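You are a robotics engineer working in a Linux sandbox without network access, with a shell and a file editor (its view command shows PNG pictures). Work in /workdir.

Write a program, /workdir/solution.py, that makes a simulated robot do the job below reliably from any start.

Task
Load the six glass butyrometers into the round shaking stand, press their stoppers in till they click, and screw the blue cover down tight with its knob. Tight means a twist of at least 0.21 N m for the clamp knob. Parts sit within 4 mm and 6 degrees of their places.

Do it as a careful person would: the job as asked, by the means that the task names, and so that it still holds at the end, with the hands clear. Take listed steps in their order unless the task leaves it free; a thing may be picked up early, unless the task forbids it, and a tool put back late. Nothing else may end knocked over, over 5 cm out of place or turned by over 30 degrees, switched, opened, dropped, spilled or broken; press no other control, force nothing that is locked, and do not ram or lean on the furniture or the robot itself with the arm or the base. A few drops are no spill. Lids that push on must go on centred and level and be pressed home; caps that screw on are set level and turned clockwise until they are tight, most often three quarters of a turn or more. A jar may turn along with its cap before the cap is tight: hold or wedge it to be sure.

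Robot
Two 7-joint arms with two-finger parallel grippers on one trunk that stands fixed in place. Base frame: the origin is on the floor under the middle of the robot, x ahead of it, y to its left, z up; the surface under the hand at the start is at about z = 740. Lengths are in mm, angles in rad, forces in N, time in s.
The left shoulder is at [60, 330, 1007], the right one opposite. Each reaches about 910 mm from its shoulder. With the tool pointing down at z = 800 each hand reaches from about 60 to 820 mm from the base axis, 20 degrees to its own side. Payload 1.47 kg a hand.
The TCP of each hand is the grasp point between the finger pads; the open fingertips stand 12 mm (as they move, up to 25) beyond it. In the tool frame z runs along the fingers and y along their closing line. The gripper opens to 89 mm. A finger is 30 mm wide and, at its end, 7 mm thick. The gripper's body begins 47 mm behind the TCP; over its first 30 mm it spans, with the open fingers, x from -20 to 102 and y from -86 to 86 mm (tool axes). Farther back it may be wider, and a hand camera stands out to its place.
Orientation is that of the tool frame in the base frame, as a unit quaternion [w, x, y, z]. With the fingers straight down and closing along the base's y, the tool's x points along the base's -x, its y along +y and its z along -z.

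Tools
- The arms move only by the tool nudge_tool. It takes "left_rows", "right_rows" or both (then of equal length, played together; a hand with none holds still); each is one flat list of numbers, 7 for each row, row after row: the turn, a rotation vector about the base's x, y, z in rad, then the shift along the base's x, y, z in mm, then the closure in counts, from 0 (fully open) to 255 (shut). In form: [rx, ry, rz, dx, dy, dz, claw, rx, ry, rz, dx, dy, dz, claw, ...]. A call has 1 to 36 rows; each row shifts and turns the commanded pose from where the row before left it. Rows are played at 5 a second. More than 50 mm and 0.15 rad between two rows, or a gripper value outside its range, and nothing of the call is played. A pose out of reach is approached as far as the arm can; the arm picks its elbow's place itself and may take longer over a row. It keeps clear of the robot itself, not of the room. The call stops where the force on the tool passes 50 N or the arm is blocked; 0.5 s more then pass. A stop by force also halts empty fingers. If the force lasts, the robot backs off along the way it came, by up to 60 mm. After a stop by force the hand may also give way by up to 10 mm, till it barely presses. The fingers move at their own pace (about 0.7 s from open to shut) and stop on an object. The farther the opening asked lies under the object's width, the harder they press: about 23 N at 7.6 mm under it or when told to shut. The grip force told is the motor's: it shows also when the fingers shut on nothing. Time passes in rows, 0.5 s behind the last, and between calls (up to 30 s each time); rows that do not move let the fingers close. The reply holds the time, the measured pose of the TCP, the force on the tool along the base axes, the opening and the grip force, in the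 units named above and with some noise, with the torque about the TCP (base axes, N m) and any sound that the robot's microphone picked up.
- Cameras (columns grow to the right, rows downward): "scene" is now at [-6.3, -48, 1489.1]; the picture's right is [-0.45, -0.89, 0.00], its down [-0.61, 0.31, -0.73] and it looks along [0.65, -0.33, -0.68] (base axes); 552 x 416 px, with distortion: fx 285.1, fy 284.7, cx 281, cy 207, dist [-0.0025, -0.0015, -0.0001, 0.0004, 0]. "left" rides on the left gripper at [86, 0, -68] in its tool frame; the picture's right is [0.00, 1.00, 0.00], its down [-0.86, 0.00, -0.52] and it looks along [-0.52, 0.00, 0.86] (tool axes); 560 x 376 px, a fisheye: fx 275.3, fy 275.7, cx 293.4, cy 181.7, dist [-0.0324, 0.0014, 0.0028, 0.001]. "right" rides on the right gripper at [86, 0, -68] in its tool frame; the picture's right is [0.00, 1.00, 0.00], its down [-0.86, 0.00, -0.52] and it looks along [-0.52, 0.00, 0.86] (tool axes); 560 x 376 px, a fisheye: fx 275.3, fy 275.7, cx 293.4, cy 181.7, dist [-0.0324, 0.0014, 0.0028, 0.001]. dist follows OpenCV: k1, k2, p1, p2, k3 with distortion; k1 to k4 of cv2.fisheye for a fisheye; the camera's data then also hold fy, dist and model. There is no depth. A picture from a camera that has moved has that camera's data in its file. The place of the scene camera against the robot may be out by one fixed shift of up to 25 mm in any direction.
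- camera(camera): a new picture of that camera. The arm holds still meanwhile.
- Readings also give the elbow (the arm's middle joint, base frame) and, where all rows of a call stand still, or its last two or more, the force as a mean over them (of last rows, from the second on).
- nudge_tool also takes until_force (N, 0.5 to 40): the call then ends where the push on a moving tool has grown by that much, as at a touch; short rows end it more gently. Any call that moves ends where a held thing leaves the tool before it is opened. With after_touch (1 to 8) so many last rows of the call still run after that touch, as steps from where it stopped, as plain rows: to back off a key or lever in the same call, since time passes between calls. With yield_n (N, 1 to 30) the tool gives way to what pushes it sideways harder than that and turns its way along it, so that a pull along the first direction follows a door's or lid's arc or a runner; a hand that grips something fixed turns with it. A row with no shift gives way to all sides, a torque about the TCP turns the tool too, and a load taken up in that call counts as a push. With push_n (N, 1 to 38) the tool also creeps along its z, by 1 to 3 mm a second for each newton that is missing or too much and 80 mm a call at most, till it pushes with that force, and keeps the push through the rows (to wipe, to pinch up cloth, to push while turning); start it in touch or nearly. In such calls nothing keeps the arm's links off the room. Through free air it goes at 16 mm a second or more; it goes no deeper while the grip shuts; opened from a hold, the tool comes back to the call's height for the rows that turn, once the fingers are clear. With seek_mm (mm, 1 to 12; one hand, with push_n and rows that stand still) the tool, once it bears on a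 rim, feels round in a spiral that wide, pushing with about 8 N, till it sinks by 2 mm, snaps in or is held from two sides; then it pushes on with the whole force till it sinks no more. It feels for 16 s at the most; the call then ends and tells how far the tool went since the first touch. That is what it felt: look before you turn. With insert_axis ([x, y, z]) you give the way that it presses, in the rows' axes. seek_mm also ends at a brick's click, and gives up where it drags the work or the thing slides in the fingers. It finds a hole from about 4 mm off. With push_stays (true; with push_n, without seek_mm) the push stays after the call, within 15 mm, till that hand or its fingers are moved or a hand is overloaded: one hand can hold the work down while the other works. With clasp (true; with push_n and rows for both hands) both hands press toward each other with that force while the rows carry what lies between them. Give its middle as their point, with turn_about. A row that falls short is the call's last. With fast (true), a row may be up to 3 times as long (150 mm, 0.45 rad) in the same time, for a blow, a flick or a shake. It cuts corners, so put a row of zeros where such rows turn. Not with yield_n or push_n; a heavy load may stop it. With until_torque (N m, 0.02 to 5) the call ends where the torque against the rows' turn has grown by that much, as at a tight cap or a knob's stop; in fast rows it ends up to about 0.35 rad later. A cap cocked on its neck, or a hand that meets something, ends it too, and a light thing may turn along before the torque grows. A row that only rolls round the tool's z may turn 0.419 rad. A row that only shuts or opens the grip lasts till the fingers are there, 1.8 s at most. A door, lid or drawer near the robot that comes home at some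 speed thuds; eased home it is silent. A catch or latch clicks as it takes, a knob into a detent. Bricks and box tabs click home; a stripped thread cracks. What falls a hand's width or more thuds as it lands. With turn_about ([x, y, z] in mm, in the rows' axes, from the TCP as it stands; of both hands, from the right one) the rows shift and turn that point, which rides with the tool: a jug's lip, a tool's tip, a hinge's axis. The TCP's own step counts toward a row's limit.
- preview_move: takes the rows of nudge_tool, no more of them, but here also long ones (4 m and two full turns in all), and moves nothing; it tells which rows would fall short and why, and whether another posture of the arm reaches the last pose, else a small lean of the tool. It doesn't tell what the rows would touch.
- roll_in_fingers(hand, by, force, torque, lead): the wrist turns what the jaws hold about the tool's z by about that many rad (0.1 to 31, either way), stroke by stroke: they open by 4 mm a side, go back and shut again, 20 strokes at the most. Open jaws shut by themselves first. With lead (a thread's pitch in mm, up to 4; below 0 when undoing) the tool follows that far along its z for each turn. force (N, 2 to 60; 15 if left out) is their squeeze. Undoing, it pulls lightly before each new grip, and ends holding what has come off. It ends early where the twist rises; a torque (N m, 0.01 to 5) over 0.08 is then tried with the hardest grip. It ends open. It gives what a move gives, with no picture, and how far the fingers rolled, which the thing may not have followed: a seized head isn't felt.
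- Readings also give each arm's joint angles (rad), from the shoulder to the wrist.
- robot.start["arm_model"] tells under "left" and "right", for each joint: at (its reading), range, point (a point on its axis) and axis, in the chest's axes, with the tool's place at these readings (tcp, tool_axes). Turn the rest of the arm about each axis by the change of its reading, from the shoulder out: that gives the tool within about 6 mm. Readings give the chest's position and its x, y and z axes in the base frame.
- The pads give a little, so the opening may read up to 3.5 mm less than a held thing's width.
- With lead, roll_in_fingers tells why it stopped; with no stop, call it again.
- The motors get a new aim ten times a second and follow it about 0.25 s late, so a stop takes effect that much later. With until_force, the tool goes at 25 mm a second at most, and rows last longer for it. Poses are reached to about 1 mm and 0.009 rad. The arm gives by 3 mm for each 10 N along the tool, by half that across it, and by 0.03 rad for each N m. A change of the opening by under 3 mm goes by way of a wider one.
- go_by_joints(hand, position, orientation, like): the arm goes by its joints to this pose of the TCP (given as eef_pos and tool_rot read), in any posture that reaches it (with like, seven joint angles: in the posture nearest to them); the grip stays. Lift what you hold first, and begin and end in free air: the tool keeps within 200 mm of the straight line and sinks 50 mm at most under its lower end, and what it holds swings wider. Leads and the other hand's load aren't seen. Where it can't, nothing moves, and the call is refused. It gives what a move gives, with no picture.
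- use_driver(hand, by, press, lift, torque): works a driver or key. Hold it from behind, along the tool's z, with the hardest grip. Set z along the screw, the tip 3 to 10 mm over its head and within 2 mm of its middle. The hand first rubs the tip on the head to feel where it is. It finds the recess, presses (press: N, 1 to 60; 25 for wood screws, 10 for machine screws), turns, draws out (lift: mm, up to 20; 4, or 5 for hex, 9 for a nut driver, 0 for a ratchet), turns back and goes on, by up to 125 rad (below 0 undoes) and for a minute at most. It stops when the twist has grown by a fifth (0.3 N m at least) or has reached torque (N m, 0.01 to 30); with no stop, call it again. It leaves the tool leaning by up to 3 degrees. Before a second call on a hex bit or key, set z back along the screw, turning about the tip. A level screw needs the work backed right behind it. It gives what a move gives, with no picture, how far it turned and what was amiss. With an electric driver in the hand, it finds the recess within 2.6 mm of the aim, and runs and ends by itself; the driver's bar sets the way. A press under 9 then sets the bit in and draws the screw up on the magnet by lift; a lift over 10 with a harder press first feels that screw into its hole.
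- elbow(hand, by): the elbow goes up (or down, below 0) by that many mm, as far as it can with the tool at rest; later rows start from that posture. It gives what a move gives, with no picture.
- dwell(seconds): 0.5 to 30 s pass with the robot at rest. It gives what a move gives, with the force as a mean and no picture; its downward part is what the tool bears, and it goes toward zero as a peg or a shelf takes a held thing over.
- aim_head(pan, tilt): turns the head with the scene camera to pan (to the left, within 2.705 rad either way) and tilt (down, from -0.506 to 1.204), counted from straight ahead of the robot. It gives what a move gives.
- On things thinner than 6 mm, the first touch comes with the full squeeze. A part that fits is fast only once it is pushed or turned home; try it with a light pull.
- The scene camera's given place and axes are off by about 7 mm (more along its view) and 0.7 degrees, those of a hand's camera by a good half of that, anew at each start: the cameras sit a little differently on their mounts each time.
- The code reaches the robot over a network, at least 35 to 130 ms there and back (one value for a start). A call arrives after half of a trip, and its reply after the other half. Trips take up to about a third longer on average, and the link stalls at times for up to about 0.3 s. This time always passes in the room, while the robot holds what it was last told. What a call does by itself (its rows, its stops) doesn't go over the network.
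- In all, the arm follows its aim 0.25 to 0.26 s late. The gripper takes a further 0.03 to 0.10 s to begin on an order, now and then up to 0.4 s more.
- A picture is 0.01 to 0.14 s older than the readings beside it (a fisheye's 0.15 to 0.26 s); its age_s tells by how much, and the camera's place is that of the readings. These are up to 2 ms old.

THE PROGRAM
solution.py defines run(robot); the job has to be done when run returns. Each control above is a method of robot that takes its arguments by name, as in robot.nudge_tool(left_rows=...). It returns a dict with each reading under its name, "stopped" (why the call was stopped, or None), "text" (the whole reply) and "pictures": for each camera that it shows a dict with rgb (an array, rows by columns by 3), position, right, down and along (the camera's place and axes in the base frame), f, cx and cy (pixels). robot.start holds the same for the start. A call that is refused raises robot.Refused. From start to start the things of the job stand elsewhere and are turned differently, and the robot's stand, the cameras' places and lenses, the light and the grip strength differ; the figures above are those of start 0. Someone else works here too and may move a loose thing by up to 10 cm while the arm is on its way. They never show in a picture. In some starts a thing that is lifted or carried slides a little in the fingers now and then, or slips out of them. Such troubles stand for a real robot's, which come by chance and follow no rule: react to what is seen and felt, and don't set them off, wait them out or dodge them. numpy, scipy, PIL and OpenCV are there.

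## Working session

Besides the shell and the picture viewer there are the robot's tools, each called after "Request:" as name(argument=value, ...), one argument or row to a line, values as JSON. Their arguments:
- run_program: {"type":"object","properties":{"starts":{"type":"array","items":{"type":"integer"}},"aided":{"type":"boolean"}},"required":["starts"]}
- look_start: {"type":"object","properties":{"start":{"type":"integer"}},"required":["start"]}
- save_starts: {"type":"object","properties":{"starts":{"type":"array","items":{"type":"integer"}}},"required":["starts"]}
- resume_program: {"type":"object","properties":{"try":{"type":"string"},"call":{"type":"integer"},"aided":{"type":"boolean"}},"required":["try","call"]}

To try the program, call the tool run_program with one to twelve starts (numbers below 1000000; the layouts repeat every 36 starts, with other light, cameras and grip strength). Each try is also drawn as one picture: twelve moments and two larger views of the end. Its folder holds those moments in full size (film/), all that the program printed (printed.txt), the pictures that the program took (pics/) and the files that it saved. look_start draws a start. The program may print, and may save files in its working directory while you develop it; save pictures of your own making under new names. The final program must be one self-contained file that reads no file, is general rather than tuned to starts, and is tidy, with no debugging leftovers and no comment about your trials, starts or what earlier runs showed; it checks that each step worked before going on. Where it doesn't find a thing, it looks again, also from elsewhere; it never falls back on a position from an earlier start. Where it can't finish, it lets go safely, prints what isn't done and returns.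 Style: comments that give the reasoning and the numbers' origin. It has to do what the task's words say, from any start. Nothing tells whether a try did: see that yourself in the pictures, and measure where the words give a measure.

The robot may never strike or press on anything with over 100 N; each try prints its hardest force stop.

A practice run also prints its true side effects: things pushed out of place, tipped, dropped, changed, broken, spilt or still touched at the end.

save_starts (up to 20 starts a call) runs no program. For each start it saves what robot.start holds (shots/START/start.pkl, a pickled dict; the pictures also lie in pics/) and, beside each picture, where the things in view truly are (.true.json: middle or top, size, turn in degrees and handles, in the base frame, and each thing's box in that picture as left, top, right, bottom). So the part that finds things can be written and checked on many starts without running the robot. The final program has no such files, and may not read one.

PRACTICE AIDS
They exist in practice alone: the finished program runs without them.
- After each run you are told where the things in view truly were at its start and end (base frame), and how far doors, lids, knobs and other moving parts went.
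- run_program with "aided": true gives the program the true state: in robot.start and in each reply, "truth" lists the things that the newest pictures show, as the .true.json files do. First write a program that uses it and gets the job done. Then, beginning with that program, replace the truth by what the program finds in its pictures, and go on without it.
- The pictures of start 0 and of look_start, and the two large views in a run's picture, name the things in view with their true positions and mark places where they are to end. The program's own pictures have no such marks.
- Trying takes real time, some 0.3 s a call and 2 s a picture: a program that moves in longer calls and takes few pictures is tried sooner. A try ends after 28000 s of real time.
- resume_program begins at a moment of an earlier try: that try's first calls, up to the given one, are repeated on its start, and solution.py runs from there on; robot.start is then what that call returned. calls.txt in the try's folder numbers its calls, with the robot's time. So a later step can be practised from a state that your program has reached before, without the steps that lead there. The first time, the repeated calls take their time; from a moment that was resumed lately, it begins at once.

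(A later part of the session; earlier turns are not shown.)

```bash
cd /workdir; cmp solution.py dev/main.py && echo same; wc -l solution.py; ls dev; cat dev/g1.py
```

```text
same
1703 solution.py
bundle.pkl
crop.py
e40.py
e41.py
e42.py
e43.py
e44.py
ed.py
elb.py
ev.py
exp.py
f1.py
f5.py
g1.py
geo.py
inject.py
kin.py
lib0.py
lib1.py
lik.py
lik2.py
logs.py
m1.py
m2.py
m3.py
m4.py
main.py
main_v1.py
main_v2.py
main_v3.py
main_v4.py
main_v5.py
main_v6.py
mk.sh
mount0.npy
mounts.pkl
p1.py
plan.py
proto.py
q1.py
q2.py
rec.sh
rp.py
s1.py
s10.py
s11.py
s12.py
s13.py
s14.py
s2.py
s3.py
s4.py
s5.py
s6.py
s7.py
s8.py
s9.py
see.py
sheet.py
skel.py
summ.py
t1.py
t10.py
t2.py
t3.py
t4.py
t5.py
t6.py
t7.py
t8.py
t9.py
tr.py
u1.py
u10.py
u2.py
u3.py
u4.py
u5.py
u6.py
u7.py
u8.py
u9.py
wrap.py
x1.py
x10.py
x11.py
x12.py
x13.py
x2.py
x3.py
x4.py
x5.py
x6.py
x7.py
x8.py
x9.py
xx.py
import numpy as np, main
from main import *
np.set_printoptions(suppress=True,precision=0,linewidth=220)
RACKS=np.array([[502,-446],[442,-506],[555,-499],[495,-559],[608,-552],[548,-612.]])
TRAYS=np.array([[646,-172],[688,-130],[682,-209],[725,-166],[719,-246],[762,-203.]])
def job(stand,cover,knob,holes=STOPPERED):
    j=Job.__new__(Job); j.stand=np.array([*stand[:2],np.radians(stand[2])]); j.covered=False; j.holes=[holes]*6
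    j.loose={TUBE:[],STOPPER:[],COVER:[np.array(cover,float)],KNOB:[np.array(knob,float)]}
    j.fixtures=np.vstack([rod(xy,26,TABLE,RACK+10) for xy in RACKS]+[[[*(xy+d),TRAY-4,4] for xy in TRAYS for d in ([10,10],[-10,-10],[14,-14],[-14,14])]])
    return j
if __name__=='__main__':
    j=job((634,-314,-153),(883,-272),(798,-141))
    sp=j.spot(j.loose[COVER][0],COVER.top-COVER.depth,250)
    for tilt in (45,50,55,60,65,70):
        print(tilt,end=': ')
        for a in range(-40,51,10):
            R=lean(a,tilt); p=grasp_point(sp.xy,sp.tip,R)
            print('%d(%.0f,%.0f,%.0f)'%(a,min(spare_reach(p,R),spare_reach(p+250*UP,R)),hand_gap(p,R,45,sp.balls),arm_gap(p,R,sp.balls)),end=' ')
        print()
```

```bash
cd /workdir; sed -n 1,520p solution.py
```

```text
"""Load six butyrometers into the shaking stand, stopper them and clamp the cover on.

The right hand does the work and finds everything with its own camera.  The left
hand only lends its camera, to see the pockets in the underside of the cover.

All parts are round and stand upright, so each is modelled as a few level circles.
A coarse search by colour or by edges proposes places; fitting the circles to the
edges in the pictures then measures and confirms them.

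Every step is checked.  A failed check raises Trouble: the hand puts back what it
holds, looks over the table anew and takes that step again.  A part that has slipped
out of the fingers is searched for and stood upright before it is used.

Lengths are in mm and in the base frame.  Angles are in rad, but the azimuth and
tilt of the tool are in degrees.
"""
from collections import namedtuple

import cv2
import numpy as np
from scipy.ndimage import distance_transform_edt, gaussian_filter, map_coordinates, maximum_filter, spline_filter
from scipy.optimize import least_squares
from scipy.spatial.transform import Rotation


class Trouble(Exception):
    """A step did not go as it should."""


# ---------------------------------------------------------------- the parts
# The table's height is given.  The sizes of the parts are as measured in
# calibrated pictures and by touch.

TABLE = 740.0
TRAY = TABLE + 18             # top of the stoppers' trays
RACK = TABLE + 123.5          # upper plate of the tubes' racks
PLATE = TABLE + 126.2         # upper plate of the stand
POST_TOP = TABLE + 203        # the 16 mm post in its middle ...
STUD_TOP = TABLE + 250        # ... goes on as an 8 mm stud
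HOLE_CIRCLE = 52.0            # radius on which its six holes lie
TUBE_TOP = TABLE + 196        # the same in the rack and in the stand
TUBE_LENGTH = 190.0
STOPPER_HOME = TUBE_TOP + 14  # top of a stopper that has clicked in
STOPPER_LENGTH = 26.0
COVER_HEIGHT = 30.0           # up to the top of its hub
COVER_HOME = TABLE + 235.5    # hub's top with the stoppers in the 5 mm deep pockets
KNOB_HEIGHT = 23.0
KNOB_SET = TABLE + 266        # knob's top where it rests on the start of the thread
KNOB_HOME = COVER_HOME + KNOB_HEIGHT
THREAD_PITCH = 1.25           # M8
TWIST = 0.29                  # N m: the 0.21 asked for, and four times the sensor's noise

EMPTY, LOADED, STOPPERED = range(3)   # what a hole of the stand holds
UP = np.array([0.0, 0, 1])

# An outline has a row for each circle: x, y, radius, height of the half that is
# farther from the camera, height of the nearer half.  An upright cylinder seen
# from above is bounded by the far half of its top and the near half of its foot.
UNSEEN = np.nan


def tube_outline(x, y, top):
    """Top of the milk, top of the tan layer under it, and the rack's hole."""
    return np.array([[x, y, 10.65, top - 27.1, top - 27.1],
                     [x, y, 10.5, UNSEEN, top - 61],
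                     [x, y, 13.0, UNSEEN, RACK]])


def stopper_outline(x, y, top):
    return np.array([[x, y, 10.0, top - 2, top - 13.7]])


def cover_outline(x, y, top):
    return np.array([[x, y, 71.8, top - 21, top - 21.4]])


def underside_outline(x, y, bottom):
    return np.array([[x, y, 72.0, bottom, bottom + 7]])


def knob_outline(x, y, top):
    return np.array([[x, y, 15.9, top - 2.6, top - 22.8]])


def hole_places(stand):
    angles = stand[2] + np.arange(6) * np.pi / 3
    return stand[:2] + HOLE_CIRCLE * np.c_[np.cos(angles), np.sin(angles)]


def stand_outline(stand, holes):
    """The stand at (x, y, turn), with what its holes hold."""
    rows = [[stand[0], stand[1], 72.0, PLATE, UNSEEN]]
    for (x, y), held in zip(hole_places(stand), holes):
        rows.append([x, y, 12.5, UNSEEN, PLATE])
        if held == LOADED:
            rows.extend(tube_outline(x, y, TUBE_TOP)[:2])
        elif held == STOPPERED:
            rows.extend(stopper_outline(x, y, STOPPER_HOME))
    return np.array(rows)


# ---------------------------------------------------------------- reach and room

# From the arm model: the shoulder, the length from the TCP back to the flange's
# pivot, the wrist's sideways step there, and the stretched arm up to the wrist.
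SHOULDER = np.array([60.0, -330.0, 1007.0])
HAND_LENGTH, WRIST_STEP, ARM_LENGTH = 246.8, 76.0, 648.8
TABLE_REACH = 880             # so far from the shoulder these reach a thing on the table
FINGERTIP = 24.0              # so far beyond the TCP the half shut fingers end
FINGER_HALF_WIDTH = 15.0
FULL_OPENING = 89.0
CRUISE = STUD_TOP + 50        # TCP height at which fingers and a small load clear the stud

# Middle and half side of the square of table that the right arm can work on.
WORK_MIDDLE, WORK_HALF = np.array([660.0, -350.0]), 380


def unit(v):
    return v / (np.linalg.norm(v, axis=-1, keepdims=True) + 1e-9)


def among(xy, places, radius):
    return any(np.linalg.norm(place - xy) < radius for place in places)


def lean(azimuth, tilt):
    """Tool pointing down, its camera towards the azimuth, its fingers swung that way by tilt."""
    return Rotation.from_euler("ZY", [azimuth, -tilt], degrees=True).as_matrix() @ np.diag([1.0, -1, -1])


def hand_boxes(opening):
    """One side of the gripper as boxes in the tool frame (low corner, high corner).

    Five boxes for the finger and its links, three for the body, one for the plug
    at its back and one for the camera.
    """
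    h = opening / 2
    return np.array([[-15, h, -18, 15, h + 7, 24], [-9, h + 7, -20, 9, h + 14, 14],
                     [-13, h + 3, -55, 13, h + 19, -13], [-9, h + 19, -45, 9, h + 36, -22],
                     [-9, h + 36, -70, 9, h + 54, -33], [-20, -1, -62, 20, 58, -48],
                     [-25, -1, -75, 25, 58, -62], [-38, -1, -150, 38, 58, -75],
                     [-58, -1, -115, -20, 25, -72], [20, -1, -110, 104, 25, -47]], float)


def pivot_and_wrist(p, R):
    axis = R[:, 2]
    pivot = p - HAND_LENGTH * axis
    inward = SHOULDER - pivot
    return pivot, pivot + WRIST_STEP * unit(inward - axis * (inward @ axis))


def spare_reach(p, R):
    return ARM_LENGTH - np.linalg.norm(pivot_and_wrist(p, R)[1] - SHOULDER)


def within_reach(p, R, spare=6):
    """p, drawn level towards the shoulder until the arm reaches it with this much to spare."""
    p = np.array(p, float)
    step = 2 * unit((SHOULDER - p) * [1, 1, 0])
    for _ in range(200):
        if spare_reach(p, R) >= spare:
            break
        p += step
    return p


def way_up(foot, R, height):
    """Way points straight up from foot, but kept within reach, which shrinks with height."""
    levels = np.linspace(foot[2], height, int(abs(height - foot[2]) // 45) + 2)[1:]
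    return [within_reach([*foot[:2], z], R) for z in levels if height > foot[2] + 3]


def rod(xy, radius, foot, top):
    """An upright obstacle as balls: rows of x, y, z, radius."""
    last = top - 0.6 * radius
    return np.array([[*xy[:2], z, radius] for z in [*np.arange(foot, last, radius), last]])


def drum(xy, radius, top):
    """The wall of a wide round obstacle, as balls.  It goes down to the table even
    where the thing overhangs, since the hand comes from above."""
    angles = np.linspace(0, 2 * np.pi, 28, endpoint=False)
    ring = xy[:2] + (radius - 8) * np.c_[np.cos(angles), np.sin(angles)]
    return np.array([[x, y, z, 8] for z in np.arange(top - 6, TABLE, -16) for x, y in ring])


def hand_gap(p, R, opening, balls):
    local = (balls[:, :3] - p) @ R
    local[:, 1] = np.abs(local[:, 1])
    boxes = hand_boxes(opening)
    outside = np.maximum(np.maximum(boxes[:, :3] - local[:, None], local[:, None] - boxes[:, 3:]), 0)
    return (np.linalg.norm(outside, axis=2).min(1) - balls[:, 3]).min(initial=np.inf)


def arm_gap(p, R, balls):
    """Room round the wrist and the end of the forearm, which are taken as five balls."""
    pivot, wrist = pivot_and_wrist(p, R)
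    back = unit(SHOULDER - wrist)
    arm = np.array([[*(pivot + 60 * R[:, 2]), 48], [*pivot, 62], [*wrist, 75],
                    [*(wrist + 70 * back), 75], [*(wrist + 140 * back), 70]])
    return (np.linalg.norm(balls[:, None, :3] - arm[:, :3], axis=2) - arm[:, 3] - balls[:, 3:]).min(initial=np.inf)


def over_tips(point, R):
    """How high a point of the tool frame is over the lowest corner of the fingers."""
    return R[2] @ (point - [0, 0, FINGERTIP]) + FINGER_HALF_WIDTH * abs(R[2, 0])


def grasp_point(xy, tip, R):
    """The TCP that sets the pads astride the upright axis at xy, their lowest corner at height tip."""
    # The part of the pads that reaches lowest: 16 mm beyond the TCP, and farther back with more tilt.
    pad = R @ [-np.clip(np.degrees(np.arcsin(R[2, 0])) / 4, -8, 8), 0, 16]
    return np.array([xy[0] - pad[0], xy[1] - pad[1], tip + over_tips(np.zeros(3), R)])


# A place that the hand must get to: the fingertips' height there, how far it must
# be able to rise from it, and the obstacles around it.
Spot = namedtuple("Spot", "xy tip rise balls")


def ease(spot, opening, R):
    """Above 0 where the pose is possible; about 1 with 25 mm of reach to spare, 12 mm
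    of room at the hand and 30 mm at the arm, whose elbow the robot places itself."""
    p = grasp_point(spot.xy, spot.tip, R)
    margins = np.array([min(spare_reach(p, R), spare_reach(p + [0, 0, spot.rise], R)) / 25,
                        hand_gap(p, R, opening, spot.balls) / 12, arm_gap(p, R, spot.balls) / 30])
    worst = min(margins.min(), 1)
    return worst + 0.1 * np.minimum(margins, 1.6).sum() if worst > 0 else worst - 1


def choose_leans(spots, opening, tilts):
    """An orientation for each spot, all of one tilt, so that a part stays upright between them."""
    azimuths = np.arange(-80, 61, 10)     # what the last joint's range allows
    best, best_score = None, -np.inf
    for tilt in tilts:
        eases = np.array([[ease(spot, opening, lean(a, tilt)) for a in azimuths] for spot in spots])
        # Other things being equal: little tilt, and the camera facing away from the shoulder.
        scores = eases - 0.0025 * tilt - 0.0008 * np.abs(azimuths + 20)
        score = scores.max(1).min() + 0.1 * scores.max(1).sum()
        if eases.max(1).min() > 0 and score > best_score:
            best, best_score = [lean(azimuths[i], tilt) for i in scores.argmax(1)], score
    if best is None:
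        raise Trouble("the hand has no reach or no room for this")
    return best


Hold = namedtuple("Hold", "ease xy axis tilt R")


def holds(spot, opening, axis):
    """The easiest hold on a part with this axis, for each angle between the tool and that axis.

    The fingers close level and square to the axis.  Tilted by under -32 degrees the
    camera would meet the table, by over 62 the gripper's back.
    """
    best = {}
    for azimuth in range(-120, 61, 5):     # half a turn, all that the last joint allows
        along, across, down = axis @ lean(azimuth, 0)
        slant = np.degrees(np.arctan2(-along, -down))
        for angle in range(-180, 180, 10):
            tilt = (angle + slant + 180) % 360 - 180
            if abs(across) < 0.09 and -32 < tilt < 62:      # the pads straighten 5 degrees of skew
                R = lean(azimuth, tilt)
                hold = Hold(ease(spot, opening, R) - 0.0025 * abs(tilt), spot.xy, axis, tilt, R)
                if hold.ease > (best[angle].ease if angle in best else 0):
                    best[angle] = hold
    return best


def easiest_move(here, goals):
    """The two holds that take a part from here to one of the goals in one grip, or None.

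    It is taken with the tool tilted forward only: taken the other way, a low part
    would sit at the very corner of the pads that is uppermost when it is put down.
    """
    angles = {angle for angle, hold in here.items() if hold.tilt > -6}
    pairs = [(here[angle], there[angle]) for there in goals for angle in angles & there.keys()]
    return max(pairs, key=lambda pair: min(pair[0].ease, pair[1].ease), default=None)


def pad_points(limits):
    """Where between the pads a thing can be held, the deepest place first, so that for each
    (orientation, height) in limits the fingers reach no more than that below it."""
    def depth(point):
        return min(FINGERTIP - point[2], FINGER_HALF_WIDTH - abs(point[0]))

    points = [np.array([x, 0.0, z]) for z in range(14, 22) for x in sorted(range(-11, 12), key=abs)]
    points = [p for p in points if all(over_tips(p, R) <= height for R, height in limits)]
    return sorted(points, key=depth, reverse=True)


def detour(start, end, posts, reachable):
    """A way point that takes a hanging tube from start to end, wide of the posts (x, y, radius)."""
    def gap(a, b):
        along = np.clip((posts[:, :2] - a) @ (b - a) / max((b - a) @ (b - a), 1e-9), 0, 1)
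        return (np.linalg.norm(a + along[:, None] * (b - a) - posts[:, :2], axis=1) - posts[:, 2]).min()

    def merit(via):
        # 28 mm from the tube's axis is room enough; beyond that the shorter way wins.
        length = np.linalg.norm(via - start) + np.linalg.norm(end - via)
        return min(gap(start, via), gap(via, end), 28) - 0.02 * length

    options = grid((start + end) / 2, 140, 10, 0)[..., :2].reshape(-1, 2)
    for via in sorted(options, key=merit, reverse=True):
        if reachable(via) and min(gap(start, via), gap(via, end)) > 14:
            return via
    raise Trouble("there is no free way for the tube")


# ---------------------------------------------------------------- seeing

class Camera:
    """What is learnt about a hand camera."""
    PLACE = np.array([86.0, 0, -68])      # in the tool frame, as given

    def __init__(self):
        self.mount = np.zeros(6)          # shift and turn against its given pose, in its own axes
        self.cast = np.zeros(3)           # colour cast, as logarithms


class View:
    """A fisheye picture, and which of its pixels show the room rather than the hand."""

    def __init__(self, picture, camera, p, R, opening):
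        self.camera, self.p, self.R, self.opening = camera, p, R, opening
        self.place = np.array(picture["position"], float)
        self.axes = Rotation.from_matrix(np.array([picture[k] for k in ("right", "down", "along")]).T).as_matrix()
        self.focal = np.array([picture["f"], picture["fy"]])
        self.middle = np.array([picture["cx"], picture["cy"]])
        self.distortion = picture["dist"]
        rgb = picture["rgb"].astype(np.float32)
        # Square roots even out the grain, the power 1.5 leaves a blurred edge in its true
        # place, and differences of logarithms don't depend on the brightness.
        self.tone = np.sqrt(rgb)
        self.splines = [spline_filter(rgb[..., c] ** 1.5) for c in range(3)]
        self.log = np.log(cv2.GaussianBlur(rgb, (0, 0), 0.7) + 4)
        self.mask_hand()

    def mask_hand(self):
        free = np.zeros(self.tone.shape[:2], np.uint8)
        cv2.circle(free, tuple(int(c) for c in self.middle), int(1.03 * self.focal[0]), 1, -1)  # the lens's circle
        free[[0, -1]] = free[:, [0, -1]] = 0
        lattice = np.stack(np.meshgrid(*[[0, 0.5, 1]] * 3), -1).reshape(-1, 3)
        for box in hand_boxes(self.opening)[:7]:
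            for side in (1, -1):
                corners = self.project(self.p + (box[:3] + lattice * (box[3:] - box[:3])) * [1, side, 1] @ self.R.T)
                cv2.fillConvexPoly(free, cv2.convexHull(corners.round().astype(np.int32)), 0)
        self.free = cv2.erode(free, np.ones((5, 5))).astype(np.float32)

    @property
    def eye(self):
        return self.place + self.axes @ self.camera.mount[:3]

    def project(self, points):
        local = (points - self.eye) @ self.axes @ Rotation.from_rotvec(self.camera.mount[3:]).as_matrix()
        radius = np.hypot(local[..., 0], local[..., 1]) + 1e-9
        angle = np.arctan2(radius, local[..., 2])
        # Far outside the picture the polynomial would fold back into it, hence the cap.
        bent = angle * np.polyval([*self.distortion[::-1], 1], np.minimum(angle ** 2, 2.5))
        return local[..., :2] * (bent / radius)[..., None] * self.focal + self.middle

    def sample(self, image, points):
        """The image's values at a 2-D array of points, and whether each point is in sight."""
        pixels = self.project(points).astype(np.float32)
        return cv2.remap(image, pixels, None, cv2.INTER_LINEAR), cv2.remap(self.free, pixels, None, cv2.INTER_NEAREST)

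    def colours(self):
        return np.moveaxis(self.log - self.camera.cast.astype(np.float32), 2, 0)


def ramp(value, low, high):
    return np.clip((value - low) / (high - low), 0, 1)


# Colour maps, from 0 to 1.  Each ramp lies about midway between the part's colour
# and its surroundings', in logarithms of the white-balanced channels.
TABLE_TINT = np.array([-0.175, 0, -0.115])    # the green mat against the gripper's white housing


def orange(view):
    r, g, b = view.colours()
    return ramp(r - g, 0.35, 0.55) * ramp(g - b, 0.15, 0.35)


def blue(view):
    r, g, b = view.colours()
    return ramp(b - np.maximum(r, g), 0.12, 0.3)


def green(view):
    r, g, b = view.colours()
    return ramp(g - (r + b) / 2, 0.06, 0.1) * ramp(g - r, 0.0, 0.05)


def black(view):
    """Darker than the mat, and neither its shade nor the cover's deep blue."""
    r, g, b = view.colours()
    mat = green(view)
    lit = view.log[..., 1][mat * view.free > 0.9]
    return ramp((np.median(lit) if lit.size else 0) - view.log.max(2), 0.1, 0.5) * (1 - mat) * ramp(b - r, 0.4, 0.2)


def white(view):
    return ramp(np.ptp(view.colours(), axis=0), 0.3, 0.15) * (1 - green(view))


def tan(view):
    """How much yellower than grey, leaving out the stoppers' orange."""
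    r, g, b = view.colours()
    return np.where(r - g > 0.35, 0, np.minimum(r, g) - b)


def colour_cast(views):
    """The mat covers over half of the table, so the greener half of the table is mat."""
    samples = [view.sample(view.log, grid(WORK_MIDDLE, WORK_HALF, 8, TABLE)) for view in views]
    tints = np.vstack([values[seen > 0] for values, seen in samples])
    tints -= tints[:, 1:2].copy()
    return np.median(tints[tints.sum(1) <= np.median(tints.sum(1))], 0) - TABLE_TINT


def grid(middle, half, step, z):
    steps = np.arange(-half, half + step / 2, step)
    x, y = np.meshgrid(middle[0] + steps, middle[1] + steps, indexing="ij")
    return np.stack([x, y, np.full_like(x, z)], -1)


def top_view(views, colour, points):
    """A colour map on a level plane, averaged over the views: what lies in that plane stays sharp."""
    values, seen = np.moveaxis([view.sample(colour(view), points) for view in views], 1, 0)
    return (values * seen).sum(0) / np.maximum(seen.sum(0), 1)


def peaks(score, least, apart):
    """Indices of the local maxima, best first."""
    cells = np.argwhere((score == maximum_filter(score, apart)) & (score > least))
    return sorted(map(tuple, cells), key=lambda cell: -score[cell])


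CELL = 2    # mm; step of the coarse searches, fine enough for the fit to take over


def search_discs(views, middle, half, colour, z, inner, outer):
    """Places at height z that have the colour out to radius inner, and not just beyond radius outer."""
    points = grid(middle, half, CELL, z)
    radius = np.linalg.norm(grid((0, 0), CELL * (outer // CELL + 4), CELL, 0), axis=-1)
    disc, surround = radius <= inner, (radius >= outer) & (radius <= outer + 6)
    score = cv2.filter2D(top_view(views, colour, points), -1, disc / disc.sum() - surround / surround.sum())
    return [points[cell][:2] for cell in peaks(score, 0.3, 2 * (inner // CELL) + 1)]


def search_stoppers(views, middle, half):
    return search_discs(views, middle, half, orange, TRAY + 9, 7, 15)


def search_fallen_stoppers(views, middle, half):
    """A height midway between those of a stopper on the table and one on a tray serves for both."""
    return search_discs(views, middle, half, orange, TRAY, 7, 18)


def search_cover(views, middle, half, top=TABLE + COVER_HEIGHT):
    return search_discs(views, middle, half, blue, top - 21, 66, 80)


def search_knob(views, middle, half):
    return search_discs(views, middle, half, black, TABLE + 12, 12, 23)


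def search_tubes(views, middle, half):
    """The glass hardly shows; a tube is a tan band over the rack with white milk above it."""
    points = grid(middle, half, CELL, TUBE_TOP - 66.5)
    total = count = 0
    for view in views:
        tint, milk = tan(view), white(view)
        level = (view.eye - points) * [1, 1, 0]
        away, facing = np.linalg.norm(level, axis=-1), unit(level)
        across = np.cross(facing, [0, 0, 1])
        band = np.mean([view.sample(tint, points + 11 * (np.cos(a) * facing + np.sin(a) * across))[0]
                        for a in (-0.7, 0, 0.7)], 0)
        above, above_seen = view.sample(tint, points + 11 * facing + [0, 0, 13])
        below, below_seen = view.sample(tint, points + 16 * facing - [0, 0, 6])
        column = np.min([view.sample(milk, points + [0, 0, z])[0] for z in (22, 30, 39)], 0)
        # From straight above the milk hides the band, and from afar it is too thin.
        usable = above_seen * below_seen * (away > 0.25 * (view.eye[2] - PLATE)) * (away < 420)
        total = total + usable * column * np.clip(band - np.maximum(above, below), -0.1, 0.3)
        count = count + usable
    score = total / np.maximum(count, min(len(views), 2))
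    return [points[cell][:2] for cell in peaks(score, 0.04, 11)]


def search_stand(views, middle, half, holes, turn):
    """Likely poses of the stand, within 30 degrees of turn.

    Its steel may look white, grey or green, so only the directions of edges count.
    They are held as complex numbers of twice their angle, which drops their sign.
    """
    turns = turn + np.radians(np.arange(-30, 30, 3))
    outlines = [stand_outline(np.array([0, 0, t]), holes) for t in turns]
    heights = np.fmax(outlines[0][:, 3], outlines[0][:, 4])
    offsets = grid((0, 0), 78, CELL, 0) @ [1, 1j, 0]
    scores = weight = 0
    for z in np.unique(heights):
        points = grid(middle, half, CELL, z)
        total = count = 0
        for view in views:
            tones, seen = view.sample(view.tone, points)
            dx, dy = np.gradient(cv2.GaussianBlur(tones, (0, 0), 0.8), axis=(0, 1))
            edge = ((dx + 1j * dy) ** 2).sum(2)
            total, count = total + seen * edge / (np.abs(edge) + 0.25), count + seen
        field = total / np.maximum(count, 1)
        matches = []
        for outline in outlines:
            rays = [(offsets - complex(x, y), r) for x, y, r in outline[heights == z, :3]]
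            rings = sum(np.exp(-0.5 * ((np.abs(ray) - r) / 1.5) ** 2 + 2j * np.angle(ray)) for ray, r in rays)
            matches.append(cv2.filter2D(field.real, -1, rings.real) + cv2.filter2D(field.imag, -1, rings.imag))
        scores, weight = scores + np.array(matches), weight + np.abs(rings).sum()
    return [np.array([*points[cell][:2], turns[scores[:, cell[0], cell[1]].argmax()]])
            for cell in peaks(scores.max(0) / weight, 0.1, 13)]


# Each of the two ways to trace a model in a view returns a function that gives
```

```bash
cd /workdir; sed -n 520,1080p solution.py
```

```text
# Each of the two ways to trace a model in a view returns a function that gives
# points on the model's outline, and the outline's normals there in the picture.

def trace_circles(view, outline):
    middles = np.c_[outline[:, :2], np.fmax(outline[:, 3], outline[:, 4])]
    radii = view.focal[0] * outline[:, 2] / np.linalg.norm(middles - view.eye, axis=1)
    counts = np.clip(2 * radii, 20, 120).astype(int)      # a point for about every third pixel
    circle = np.repeat(np.arange(len(outline)), counts)
    angles = np.concatenate([np.arange(n) * 2 * np.pi / n for n in counts])
    outward = np.c_[np.cos(angles), np.sin(angles)]
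    far = ((outline[circle, :2] + outline[circle, 2:3] * outward - view.eye[:2]) * outward).sum(1) > 0
    column = np.where(far, 3, 4)
    shown = np.isfinite(outline[circle, column])
    circle, outward, column = circle[shown], outward[shown], column[shown]

    def locate(rows):
        return np.c_[rows[circle, :2] + rows[circle, 2:3] * outward, rows[circle, column]]

    onward = np.cross([0, 0, 0.1], np.c_[outward, np.zeros(len(outward))])
    return locate, unit(view.project(locate(outline) + onward) - view.project(locate(outline)))[:, ::-1] * [1, -1]


def trace_cylinders(view, rims):
    """A cylinder's outline is the hull of its two rims; where two overlap, neither shows an edge."""
    pixels = view.project(rims).astype(np.float32)
    hulls = [cv2.convexHull(points, returnPoints=False)[:, 0] for points in pixels]
    marks = []
    for k, hull in enumerate(hulls):
        others = [pixels[m, other] for m, other in enumerate(hulls) if m != k]
        for a, b in zip(hull, np.roll(hull, -1)):
            count = int(np.linalg.norm(pixels[k, b] - pixels[k, a]) / 3) + 1
            for share in (np.arange(count) + 0.5) / count:
                pixel = tuple(map(float, pixels[k, a] + share * (pixels[k, b] - pixels[k, a])))
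                if all(cv2.pointPolygonTest(other, pixel, True) < -1 for other in others):
                    marks.append((k, a, b, share))
    k, a, b, share = map(np.array, zip(*marks))

    def locate(points):
        return points[k, a] + share[:, None] * (points[k, b] - points[k, a])

    return locate, unit(pixels[k, b] - pixels[k, a])[:, ::-1] * [1, -1]


def find_edges(view, points, normals, span):
    """Look for the strongest edge within span pixels of each point, along its normal.

    Returns which points found one, the pixels found, and how many points were in sight.
    """
    pixels = view.project(points)
    steps = np.arange(-span - 0.5, span + 0.51, 0.25)
    probes = (pixels[:, None] + steps[:, None] * normals[:, None]).astype(np.float32)
    seen = cv2.remap(view.free, probes, None, cv2.INTER_NEAREST).min(1) > 0
    light = np.stack([map_coordinates(s, [probes[..., 1], probes[..., 0]], prefilter=False) for s in view.splines], -1)
    tones = light / (3 * (np.abs(light).mean(1, keepdims=True) + 8) ** (2 / 3))    # scaled like the square roots
    change = np.linalg.norm(tones[:, 4:] - tones[:, :-4], axis=-1)     # over one pixel
    peak = change.argmax(1)
    # The grain makes changes of up to about 0.3.
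    good = seen & (peak > 0) & (peak < change.shape[1] - 1) & (change.max(1) > 0.45)
    peak = np.clip(peak, 1, change.shape[1] - 2)
    before, at, after = (change[np.arange(len(peak)), peak + i] for i in (-1, 0, 1))
    offsets = steps[peak + 2] + 0.25 * (before - after) / (2 * (before - 2 * at + after) - 1e-9)
    return good, pixels + normals * offsets[:, None], seen.sum()


Fit = namedtuple("Fit", "values support seen")
# Support is the share of an outline that lies on edges.  Chance gives about 0.25,
# a round look-alike about 0.5, and the right thing in free sight over 0.8.
SURE = 0.62       # to tell what a thing is
STILL_THERE = 0.4  # to confirm a known thing that is partly hidden


def fit(views, model, guess, spans=(4, 2.5, 1.5), camera=None, trace=trace_circles):
    """Adjust the values of model(values) until its outline lies on the edges in the views.

    With camera, the last six values are that camera's mount.
    """
    def misses(values):
        if camera:
            camera.mount = values[-6:].copy()
        shape = model(values)
        return np.concatenate([((view.project(locate(shape)) - pixels) * normals).sum(1)[good]
                               for view, (locate, normals), (good, pixels, _) in zip(views, traces, edges)])

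    values = np.array(guess, float)
    for span in spans:
        shape = model(values)
        traces = [trace(view, shape) for view in views]
        edges = [find_edges(view, locate(shape), normals, span) for view, (locate, normals) in zip(views, traces)]
        seen = sum(found[2] for found in edges)
        if len(misses(values)) < len(values) + 8:
            return Fit(values, 0.0, seen)
        values = least_squares(misses, values, loss="cauchy", f_scale=span / 5, x_scale="jac", max_nfev=15).x
        remaining = misses(values)
    return Fit(values, (np.abs(remaining) < 0.8).sum() / max(seen, 20), seen)


def best_of(fits):
    return max(fits, key=lambda found: found.support, default=Fit(None, 0.0, 0))


# A kind of loose part: the height of its top where it waits, how far below that the
# fingertips go, its width between the pads, and the tilts of the tool that hold it well.
Kind = namedtuple("Kind", "name outline search top depth width tilts")
TUBE = Kind("butyrometer", tube_outline, search_tubes, TUBE_TOP, 20, 18, range(5, 46, 5))
STOPPER = Kind("stopper", stopper_outline, search_stoppers, TABLE + 32, 11, 19, range(10, 51, 5))
COVER = Kind("cover", cover_outline, search_cover, TABLE + COVER_HEIGHT, 19, 31, range(10, 61, 5))
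KNOB = Kind("knob", knob_outline, search_knob, TABLE + KNOB_HEIGHT, 16, 32, range(0, 61, 5))

# The cylinders that show of a part in any attitude: radius, and the depths of both rims under its top.
CYLINDERS = {TUBE: [(10.6, 27.1, 61)], STOPPER: [(10, 0, 13), (5.4, 13, 25)], KNOB: [(15.9, 0, 23)]}


def fit_part(views, kind, guess, top=None):
    return fit(views, lambda xy: kind.outline(*xy, top or kind.top), guess)


def rims(kind, top, axis):
    axis = unit(axis)
    side = unit(np.cross(axis, [0.8, 0.5, 0.33]))     # any direction off the axis will do
    angles = np.linspace(0, 2 * np.pi, 24, endpoint=False)[:, None]
    ring = np.cos(angles) * side + np.sin(angles) * np.cross(axis, side)
    return np.array([np.vstack([top - depth * axis + radius * ring for depth in depths])
                     for radius, *depths in CYLINDERS[kind]])


def attitudes(*tilts):
    """Axes at these tilts from upright, all round the compass."""
    return [-lean(heading, tilt)[:, 2] for tilt in tilts for heading in range(0, 360, 30 if tilt % 180 else 360)]


def fit_leaning_tube(views, hole):
    """Top and axis of a tube that stands in a hole, where it can lean by 26 degrees; None if there is none."""
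    pivot = np.array([*hole, RACK])
    best = best_of(fit(views, lambda arm: rims(TUBE, pivot + arm, arm), (TUBE_TOP - RACK) * axis, (6, 3, 1.5),
                       trace=trace_cylinders) for axis in attitudes(0, 11, 22))
    return (pivot + best.values, unit(best.values)) if best.support > SURE else None


def fit_fallen(views, kind, xy):
    """Top and axis of a stopper or knob that rests near xy on the table or a tray; None if there is none."""
    # Its body fills the space that has its colour in all views.
    colour = orange if kind is STOPPER else black
    levels = np.array([grid(xy, 30, CELL, z) for z in np.arange(TABLE, TRAY + 34, CELL)])
    values, seen = np.moveaxis([view.sample(colour(view), np.vstack(levels)) for view in views], 1, 0)
    filled = gaussian_filter((np.maximum(values, 1 - seen).min(0) * (seen.sum(0) > 1)).reshape(levels.shape[:3]),
                             2.5, mode="constant")
    middles = [levels[cell] for cell in peaks(filled, 0.5, 9)]
    if not middles:
        return None
    middle = min(middles, key=lambda p: np.linalg.norm(p[:2] - xy))

    def model(pose):
        return rims(kind, pose[:3], pose[3:])

    def rests(found):
        """On the table, on a tray, or with its plug in a tray's hole."""
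        points = model(found.values)
        low = points[..., 2].min()
        borne = min(abs(low - TABLE), abs(low - TRAY)) < 3 or (found.values[5] > 0 and TABLE < low < TRAY)
        return borne and among(points[0].mean(0)[:2], [middle[:2]], 9)

    guesses = [[*([*middle[:2], floor + 10] + 9 * axis), *axis]
               for floor in (TABLE, TRAY) for axis in attitudes(0, 30, 60, 90, 180)]
    fits = [fit(views, model, guess, (8, 4, 2, 1.5), trace=trace_cylinders) for guess in guesses]
    best = best_of(filter(rests, fits))
    if best.support < STILL_THERE:      # the trays may hide much of it
        return None
    axis = unit(best.values[3:])
    # Within the fit's error of 8 degrees of level or plumb, it rests flat.
    flat = axis * [1, 1, 0] if abs(axis[2]) < 0.14 else axis * UP if abs(axis[2]) > 0.99 else axis
    return best.values[:3], unit(flat)


def knob_is_overturned(views, xy):
    """Whether the dark bore shows in its upper face."""
    face = grid(xy, 10, 1, KNOB.top)
    radius = np.linalg.norm(face[..., :2] - xy, axis=-1)
    light = top_view(views, lambda view: view.log[..., 1], face)
    return light[(radius > 7) & (radius < 10)].mean() - light[radius < 2.5].mean() > 0.15


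def finger_middle(views):
    """Where along the tool's y the fingers meet, which may be 2 mm off the TCP as read.

    The open fingers are dark in every view and mirror each other about that place.
    """
    view = views[0]
    backdrop = np.percentile([v.log[..., 1] for v in views], 80, axis=0).astype(np.float32)
    y, z = np.meshgrid(view.opening / 2 + np.arange(-22, 25, 0.2), np.arange(-10, 30.0))

    def finger(side, middle):
        # Their outlines lie about 10 mm behind the middle of the pads.
        return view.sample(backdrop, view.p + np.stack([np.full_like(y, -10), middle + side * y, z], -1) @ view.R.T)[0]

    dark, bright = np.percentile(finger(1, 0), [20, 80])
    low, high = 0.7 * dark + 0.3 * bright, 0.3 * dark + 0.7 * bright
    return min(np.arange(-3, 3, 0.05),
               key=lambda m: np.abs(ramp(finger(1, m), low, high) - ramp(finger(-1, m), low, high)).mean())


def pocket_turn(view, near):
    """The turn of the six dark pockets in the cover's underside, whose middle is near that point."""
    for xy in search_discs([view], near, 130, blue, near[2], 66, 80)[:1]:
        found = fit([view], lambda v: underside_outline(*v), [*xy, near[2]], (6, 4, 2.5, 1.5))
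        x, y, z = found.values
        radius, angle = np.meshgrid(HOLE_CIRCLE + np.arange(-9, 10), np.radians(np.arange(360)), indexing="ij")
        points = np.stack([x + radius * np.cos(angle), y + radius * np.sin(angle), np.full_like(angle, z)], -1)
        shade = -view.sample(view.log[..., 2], points)[0].mean(0)
        sixfold = (shade * np.exp(6j * angle[0])).mean()
        # A pure sixfold wave would give 0.71 of the spread.
        if found.support > STILL_THERE and abs(sixfold) > 0.4 * shade.std():
            return np.angle(sixfold) / 6
    raise Trouble("the pockets under the cover can't be made out")


# ---------------------------------------------------------------- moving

BUMP = 12     # N; well above the noise and the weight of any part, so the hand has met something
# The table stands in a corner of the room, at 45 degrees to the robot.  An elbow that
# is 190 mm nearer to the side wall than the right shoulder has the forearm against it.
TO_WALL = unit(np.array([-1.0, -1, 0]))
ELBOW_STEP = 50   # about the most that one row moves it
ELBOW_LIMIT = 190 - ELBOW_STEP


class Hand:
    """One arm and its gripper, with its latest readings."""

    def __init__(self, robot, side):
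        self.robot, self.side = robot, side
        self.model = robot.start["arm_model"][side]
        self.camera = Camera()
        self.claw = 0.0
        self.clicked = False      # whether a click was heard since this was last cleared
        self.read(robot.start)

    def read(self, reply):
        w, x, y, z = reply[self.side + "_tool_rot"]
        self.p = np.array(reply[self.side + "_eef_pos"], float)
        self.R = Rotation.from_quat([x, y, z, w]).as_matrix()
        self.opening = reply[self.side + "_grip_width"]
        self.force = np.linalg.norm(reply[self.side + "_force"])
        self.joints = reply[self.side + "_joint angles"]
        self.elbow_room = ELBOW_LIMIT - (reply[self.side + "_elbow"] - SHOULDER) @ TO_WALL
        self.clicked |= "snap" in reply["text"] or "click" in reply["text"]
        return reply

    def rows(self, shift, turn=(0, 0, 0), step=45):
        """Equal rows, within the limits of 50 mm and 0.15 rad each."""
        count = max(1, int(np.ceil(max(np.linalg.norm(shift) / step, np.linalg.norm(turn) / 0.14))))
        return [[*np.divide(turn, count), *np.divide(shift, count), self.claw]] * count

    def play(self, rows, **options):
        """Play rows; returns why they were stopped, or None."""
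        for first in range(0, len(rows), 36):
            flat = [float(value) for row in rows[first:first + 36] for value in row]
            stopped = self.read(self.robot.nudge_tool(**{self.side + "_rows": flat}, **options))["stopped"]
            if stopped:
                return stopped
        return None

    def move(self, rows, **options):
        stopped = self.play(rows, **options)
        if stopped:
            raise Trouble(stopped)

    def sweep(self, rows):
        """A long move.  The robot places the elbow without regard to the room, so the hand
        goes only as far at a time as is safe, and an elbow that swings out is raised."""
        while rows:
            if self.elbow_room < ELBOW_STEP:
                self.read(self.robot.elbow(hand=self.side, by=100))
            room = self.elbow_room
            count = max(1, int(room // ELBOW_STEP))
            self.move(rows[:count])
            rows = rows[count:]
            if self.elbow_room < min(room, 0):
                raise Trouble("the elbow comes too near the wall")

    def follow(self, points, **options):
        self.move([row for a, b in zip([self.p, *points], points) for row in self.rows(b - a)], **options)

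    def go(self, p, R, step=45):
        """Straight to a pose.  Rows that fall short don't stop a call, so the readings must tell."""
        for attempt in range(4):
            shift, turn = p - self.p, Rotation.from_matrix(R @ self.R.T).as_rotvec()
            far, askew = np.linalg.norm(shift), np.linalg.norm(turn)
            if attempt and far < 4 and askew < (0.009 if attempt < 3 else 0.02):
                return
            if attempt == 3 or (attempt and (far > 25 or askew > 0.05 or self.force > BUMP)):
                break
            self.sweep(self.rows(shift, turn * (askew > 0.008), step))   # the wrist ignores smaller turns
        raise Trouble("the %s hand doesn't get to its place" % self.side)

    def travel(self, p, R, height=CRUISE):
        """Up to height, across and down."""
        self.follow(way_up(self.p, self.R, height))
        down = way_up(p, R, height)[::-1] + [p]
        # Near half a turn, the short way round may be the one that the last joint can't take.
        if Rotation.from_matrix(R @ self.R.T).magnitude() > 2.5:
            self.go(within_reach((self.p + down[0]) / 2, lean(-30, 10), 20), lean(-30, 10))
        self.go(down[0], R)
        if len(down) > 1:
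            self.follow(down[1:], until_force=BUMP)     # things may have been moved since the last look
            self.go(p, R)

    def joint_effects(self):
        """The shift of the TCP and the turn of the tool for a radian of each joint, as the arm stands."""
        axes, points = np.array(self.model["axis"], float), np.array([*self.model["point"], self.model["tcp"]], float)
        for i, angle in enumerate(np.subtract(self.joints, self.model["at"])):
            turn = Rotation.from_rotvec(angle * axes[i])
            axes[i:], points[i:] = turn.apply(axes[i:]), points[i] + turn.apply(points[i:] - points[i])
        return np.cross(axes, points[-1] - points[:-1]).T, axes.T

    def climb(self, height):
        """Up to about this height, even with a joint at its end: that one is then eased back
        by 0.2 rad while the others lift the tool, which turns as it must."""
        self.follow(way_up(self.p, self.R, height))
        low, high = np.transpose(self.model["range"])
        for _ in range(12):
            if self.p[2] > height - 30:
                return
            shifts, turns = self.joint_effects()
            change = np.clip(self.joints, low + 0.2, high - 0.2) - self.joints
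            free = change == 0
            change[free] = np.linalg.lstsq(shifts[:, free], 30 * UP - shifts @ change, rcond=None)[0]
            self.move(self.rows(30 * UP, turns @ change), until_force=BUMP)
        raise Trouble("the %s hand doesn't get up" % self.side)

    def wound_up(self):
        """With its fifth joint past a quarter turn, the wrist is about to flip over and run into its stops."""
        return abs(self.joints[4]) > np.pi / 2

    def unwind(self):
        """Bend the wrist the usual way, then turn its fifth joint back against the last one.
        The tool meanwhile swings up and round the line of the forearm."""
        for _ in range(20):
            if abs(self.joints[4]) < 0.8:
                return
            wrist = [0, 0.15, 0] if self.joints[5] < 0.3 else 0.3 * np.sign(self.joints[4]) * np.array([-1, 0, 1])
            shifts, turns = self.joint_effects()
            self.move(self.rows(shifts[:, 4:] @ wrist, turns[:, 4:] @ wrist), until_force=BUMP)

    def change_posture(self, p, R, like):
        """Take the empty hand to a pose high in the air by the joints, which ends any awkward posture."""
        self.climb(p[2])      # on that way the tool may sink by 50 mm
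        x, y, z, w = map(float, Rotation.from_matrix(R).as_quat())
        try:
            self.read(self.robot.go_by_joints(hand=self.side, position=p.tolist(), orientation=[w, x, y, z], like=like))
        except self.robot.Refused:
            self.unwind()
        self.travel(p, R)

    def settle(self, target, offset=(0, 0, 0), tolerance=0.6):
        """Bring the point at offset in the tool frame onto target, closer than one move does."""
        for _ in range(6):
            error = target - (self.p + self.R @ offset)
            if np.hypot(*error[:2]) < tolerance and abs(error[2]) < 1.2:
                return
            self.move(self.rows(error))

    def wind_to(self, angle):
        """Roll the tool until the last joint reads this angle; the arms count it in opposite senses."""
        sense = np.dot(self.model["axis"][6], self.model["tool_axes"][2])
        self.move(self.rows([0, 0, 0], self.R[:, 2] * sense * (angle - self.joints[6])))

    def rise(self, by, step=25):
        self.move(self.rows([0, 0, by], step=step))

    def sink(self, by, step, force):
        """Go down until the push has grown by force; returns whether it did."""
        return self.play(self.rows([0, 0, -by], step=step), until_force=force) is not None

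    def seek(self, width, force):
        """Feel round for a hole under the load and press it in."""
        self.play(self.rows([0, 0, 0]) * 2, push_n=force, seek_mm=width, insert_axis=[0, 0, -1])

    def aim_opening(self, opening):
        self.claw = 255 * (1 - min(opening / FULL_OPENING, 1))

    def set_opening(self, opening):
        self.aim_opening(opening)
        self.move(self.rows([0, 0, 0]) * 2)

    def look(self):
        # A picture is up to 0.26 s older than the pose that comes with it, so rest first.
        self.read(self.robot.dwell(seconds=0.5))
        picture = self.robot.camera(camera=self.side)["pictures"][self.side]
        return View(picture, self.camera, self.p, self.R, self.opening)

    def look_at(self, target, azimuth, tilt, distance):
        """Look with target 10 degrees above the picture's middle, where the fingers don't hide it."""
        R = lean(azimuth, tilt)
        sight = np.radians(31.2 - 10)     # the camera's axis is 31.2 degrees off the tool's
        p = target - R @ (distance * np.array([-np.sin(sight), 0, np.cos(sight)]) + Camera.PLACE)
        p[2] = max(p[2], CRUISE + 5)
        self.travel(within_reach(p, R), R)
        return self.look()


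# ---------------------------------------------------------------- the job

# Rounds of poses (TCP, azimuth) that look straight down on the work area from well
# above the stand.  A later round is only taken if something is still missing.
SURVEYS = [[((470, -470, 1130), -30), ((560, -350, 1130), -30), ((640, -230, 1120), -30)],
           [((640, -110, 1090), 10), ((720, -330, 1090), -20), ((600, -560, 1090), -60)],
           [((450, -610, 1090), -80), ((490, -340, 1090), -90), ((520, -200, 1090), -70)]]
SURVEY_TILT = 31
POST = np.array([400.0, -430, 1120]), lean(-90, 0)      # where the right hand begins them
# Looks at the stand (azimuth, tilt, distance), varied enough to fix all six errors of the mount.
CALIBRATION = [(-10, 30, 260), (45, 15, 270), (20, 50, 300), (-55, 45, 300), (-100, 15, 270), (-50, 5, 330)]
# Where the cover's hub is shown to the left camera: in free air between the arms.
SHOW_PLACE = np.array([540.0, -70.0, 1190.0])
# The left hand looks up at it from one side, and otherwise waits out of the right arm's way.
HELPER_LOOKS, HELPER_WAITS, HELPER_AIM = SHOW_PLACE + [0, 140, -120], SHOW_PLACE + [0, 340, -120], lean(90, -120)
TUBE_CARRY = PLATE + TUBE_LENGTH + 16     # a tube's top, with its tip clear of rack and plate
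PATIENCE = 5                              # failures in a row before giving up

# What the fingers hold: its kind, its width between them, the middle of its top in the
# tool frame, and where that top goes and how the tool is turned when it is set down.
Load = namedtuple("Load", "kind width offset place orientation")


class Job:
    def __init__(self, robot):
        self.robot = robot
        self.hand, self.helper = Hand(robot, "right"), Hand(robot, "left")
        self.calibrated = False
        self.posture = None                     # the right arm's joints at its POST
        self.grip_middle = np.zeros(3)          # where the fingers meet, in the tool frame
        self.homes = {TUBE: [], STOPPER: []}    # kind: the holes of its racks or trays
        self.fixtures = np.zeros((0, 4))        # racks and trays as balls
        self.bare = None                        # places with bare table around them
        self.stand = None                       # x, y, turn
        self.loose = {}                         # kind: places of the parts that still wait
        self.strays = {}                        # kind: places where a missing part may be
        self.searched = []                      # those of them that have had a close look
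        self.doubted = []                       # places where a waiting part wasn't found as expected
        self.load = None
        self.holes = [EMPTY] * 6
        self.unclicked = set()                  # holes whose stopper sits in the neck but hasn't clicked
        self.covered = self.knob_on = self.tight = False

    def run(self):
        failures, surveyed = 0, False
        while not self.tight and failures < PATIENCE:
            try:
                if not surveyed:
                    self.survey()
                    surveyed = True
                to_do = sum(self.wanted().values())
                self.take_step()
                if sum(self.wanted().values()) < to_do:
                    failures = 0
            except (Trouble, self.robot.Refused) as trouble:
                print("Trouble:", trouble)
                failures, surveyed = failures + 1, False
                self.free_hand()
        self.withdraw()
        self.report()

    def take_step(self):
        """The next step in the task's order, but first the search for a part of that kind that is astray."""
        if self.hand.wound_up():
            self.hand.change_posture(*POST, self.posture)
        kind = next((kind for kind, count in self.wanted().items() if count), None)
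        if self.unclicked:
            self.press_stopper()
        elif self.strays.get(kind) and len(self.loose[kind]) < self.wanted()[kind]:
            self.right_tube() if kind is TUBE else self.stand_up(kind)
        else:
            {TUBE: self.load_tube, STOPPER: self.fit_stopper, COVER: self.fit_cover,
             KNOB: self.set_knob, None: self.tighten_knob}[kind]()

    def wanted(self):
        """How many parts of each kind are still to be put in."""
        return {TUBE: self.holes.count(EMPTY), STOPPER: 6 - self.holes.count(STOPPERED),
                COVER: int(not self.covered), KNOB: int(not self.knob_on)}

    def report(self):
        if self.tight:
            print("Done: six butyrometers loaded and stoppered, the cover on and its knob tight.")
            return
        left = ["%d %s(s) to put in" % (count, kind.name) for kind, count in self.wanted().items() if count]
        left += ["%d stopper(s) to press home" % len(self.unclicked)] * bool(self.unclicked)
        print("Not done:", ", ".join(left + ["the knob to tighten"]) + ".")

    # ------------------------------------------------------------ finding things

    def survey(self):
        """Find the stand and the parts that still wait, looking from more places while any is missing."""
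        hand = self.hand
        if self.posture is None:
            self.take_posts()
        else:
            hand.change_posture(*POST, self.posture)
        hand.aim_opening(FULL_OPENING)
        if not self.calibrated:
            hand.camera.mount = np.zeros(6)
        views, stand = [], None
        for poses in SURVEYS:
            for p, azimuth in poses:
                hand.travel(np.array(p, float), lean(azimuth, SURVEY_TILT))
                views.append(hand.look())
            hand.camera.cast = colour_cast(views)
            stand = self.find_stand(views)
            if stand is None:
                continue
            self.stand = stand
            if not self.calibrated:
                views = self.calibrate(views)
            self.loose = self.find_parts(views)
            if all(len(self.loose[kind]) == count for kind, count in self.wanted().items()):
                break
        if stand is None:
            raise Trouble("the stand is not to be seen")
        self.map_table(views)
        self.strays = {kind: self.find_strays(views, kind) for kind in CYLINDERS}
        self.doubted = []

    def take_posts(self):
        """Turn the right camera away from the robot, and point the left one up at SHOW_PLACE.

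        The left wrist first unwinds to where the swing needs it; the way points keep
        both hands high and apart.
        """
        helper = self.helper
        helper.wind_to(-1)
        helper.go(np.array([520.0, 260, 1100]), lean(60, 0))
        helper.go(HELPER_WAITS, HELPER_AIM)
        self.hand.travel(*POST)
        self.posture = self.hand.joints

    def stand_model(self, stand):
        return stand_outline(stand, self.holes)

    def find_stand(self, views):
        turn = 0.0 if self.stand is None else self.stand[2]
        if self.covered:    # the cover hides the stand, but is centred on it
            fits = [fit_part(views, COVER, xy, COVER_HOME)
                    for xy in search_cover(views, WORK_MIDDLE, WORK_HALF, COVER_HOME)[:3]]
            fits = [found._replace(values=np.append(found.values, turn)) for found in fits]
        elif self.calibrated:
            fits = [fit(views, self.stand_model, guess)
                    for guess in search_stand(views, WORK_MIDDLE, WORK_HALF, self.holes, turn)[:5]]
        else:               # the views still disagree, so each must confirm it by itself
            fits = []
            for guess in search_stand(views, WORK_MIDDLE, WORK_HALF, self.holes, turn)[:2]:
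                single = [self.stand_in(view, guess) for view in views]
                fits.append(sorted(single, key=lambda found: found.support)[-2])
        best = best_of(fits)
        return best.values if best.support > STILL_THERE else None

    def stand_in(self, view, near):
        """The stand's pose as one view has it."""
        guesses = search_stand([view], near, 110, self.holes, near[2])
        return fit([view], self.stand_model, guesses[0] if guesses else near)

    def calibrate(self, views):
        """Fit the camera's mount, which is off by several mm, so that all views agree."""
        hand, camera = self.hand, self.hand.camera
```

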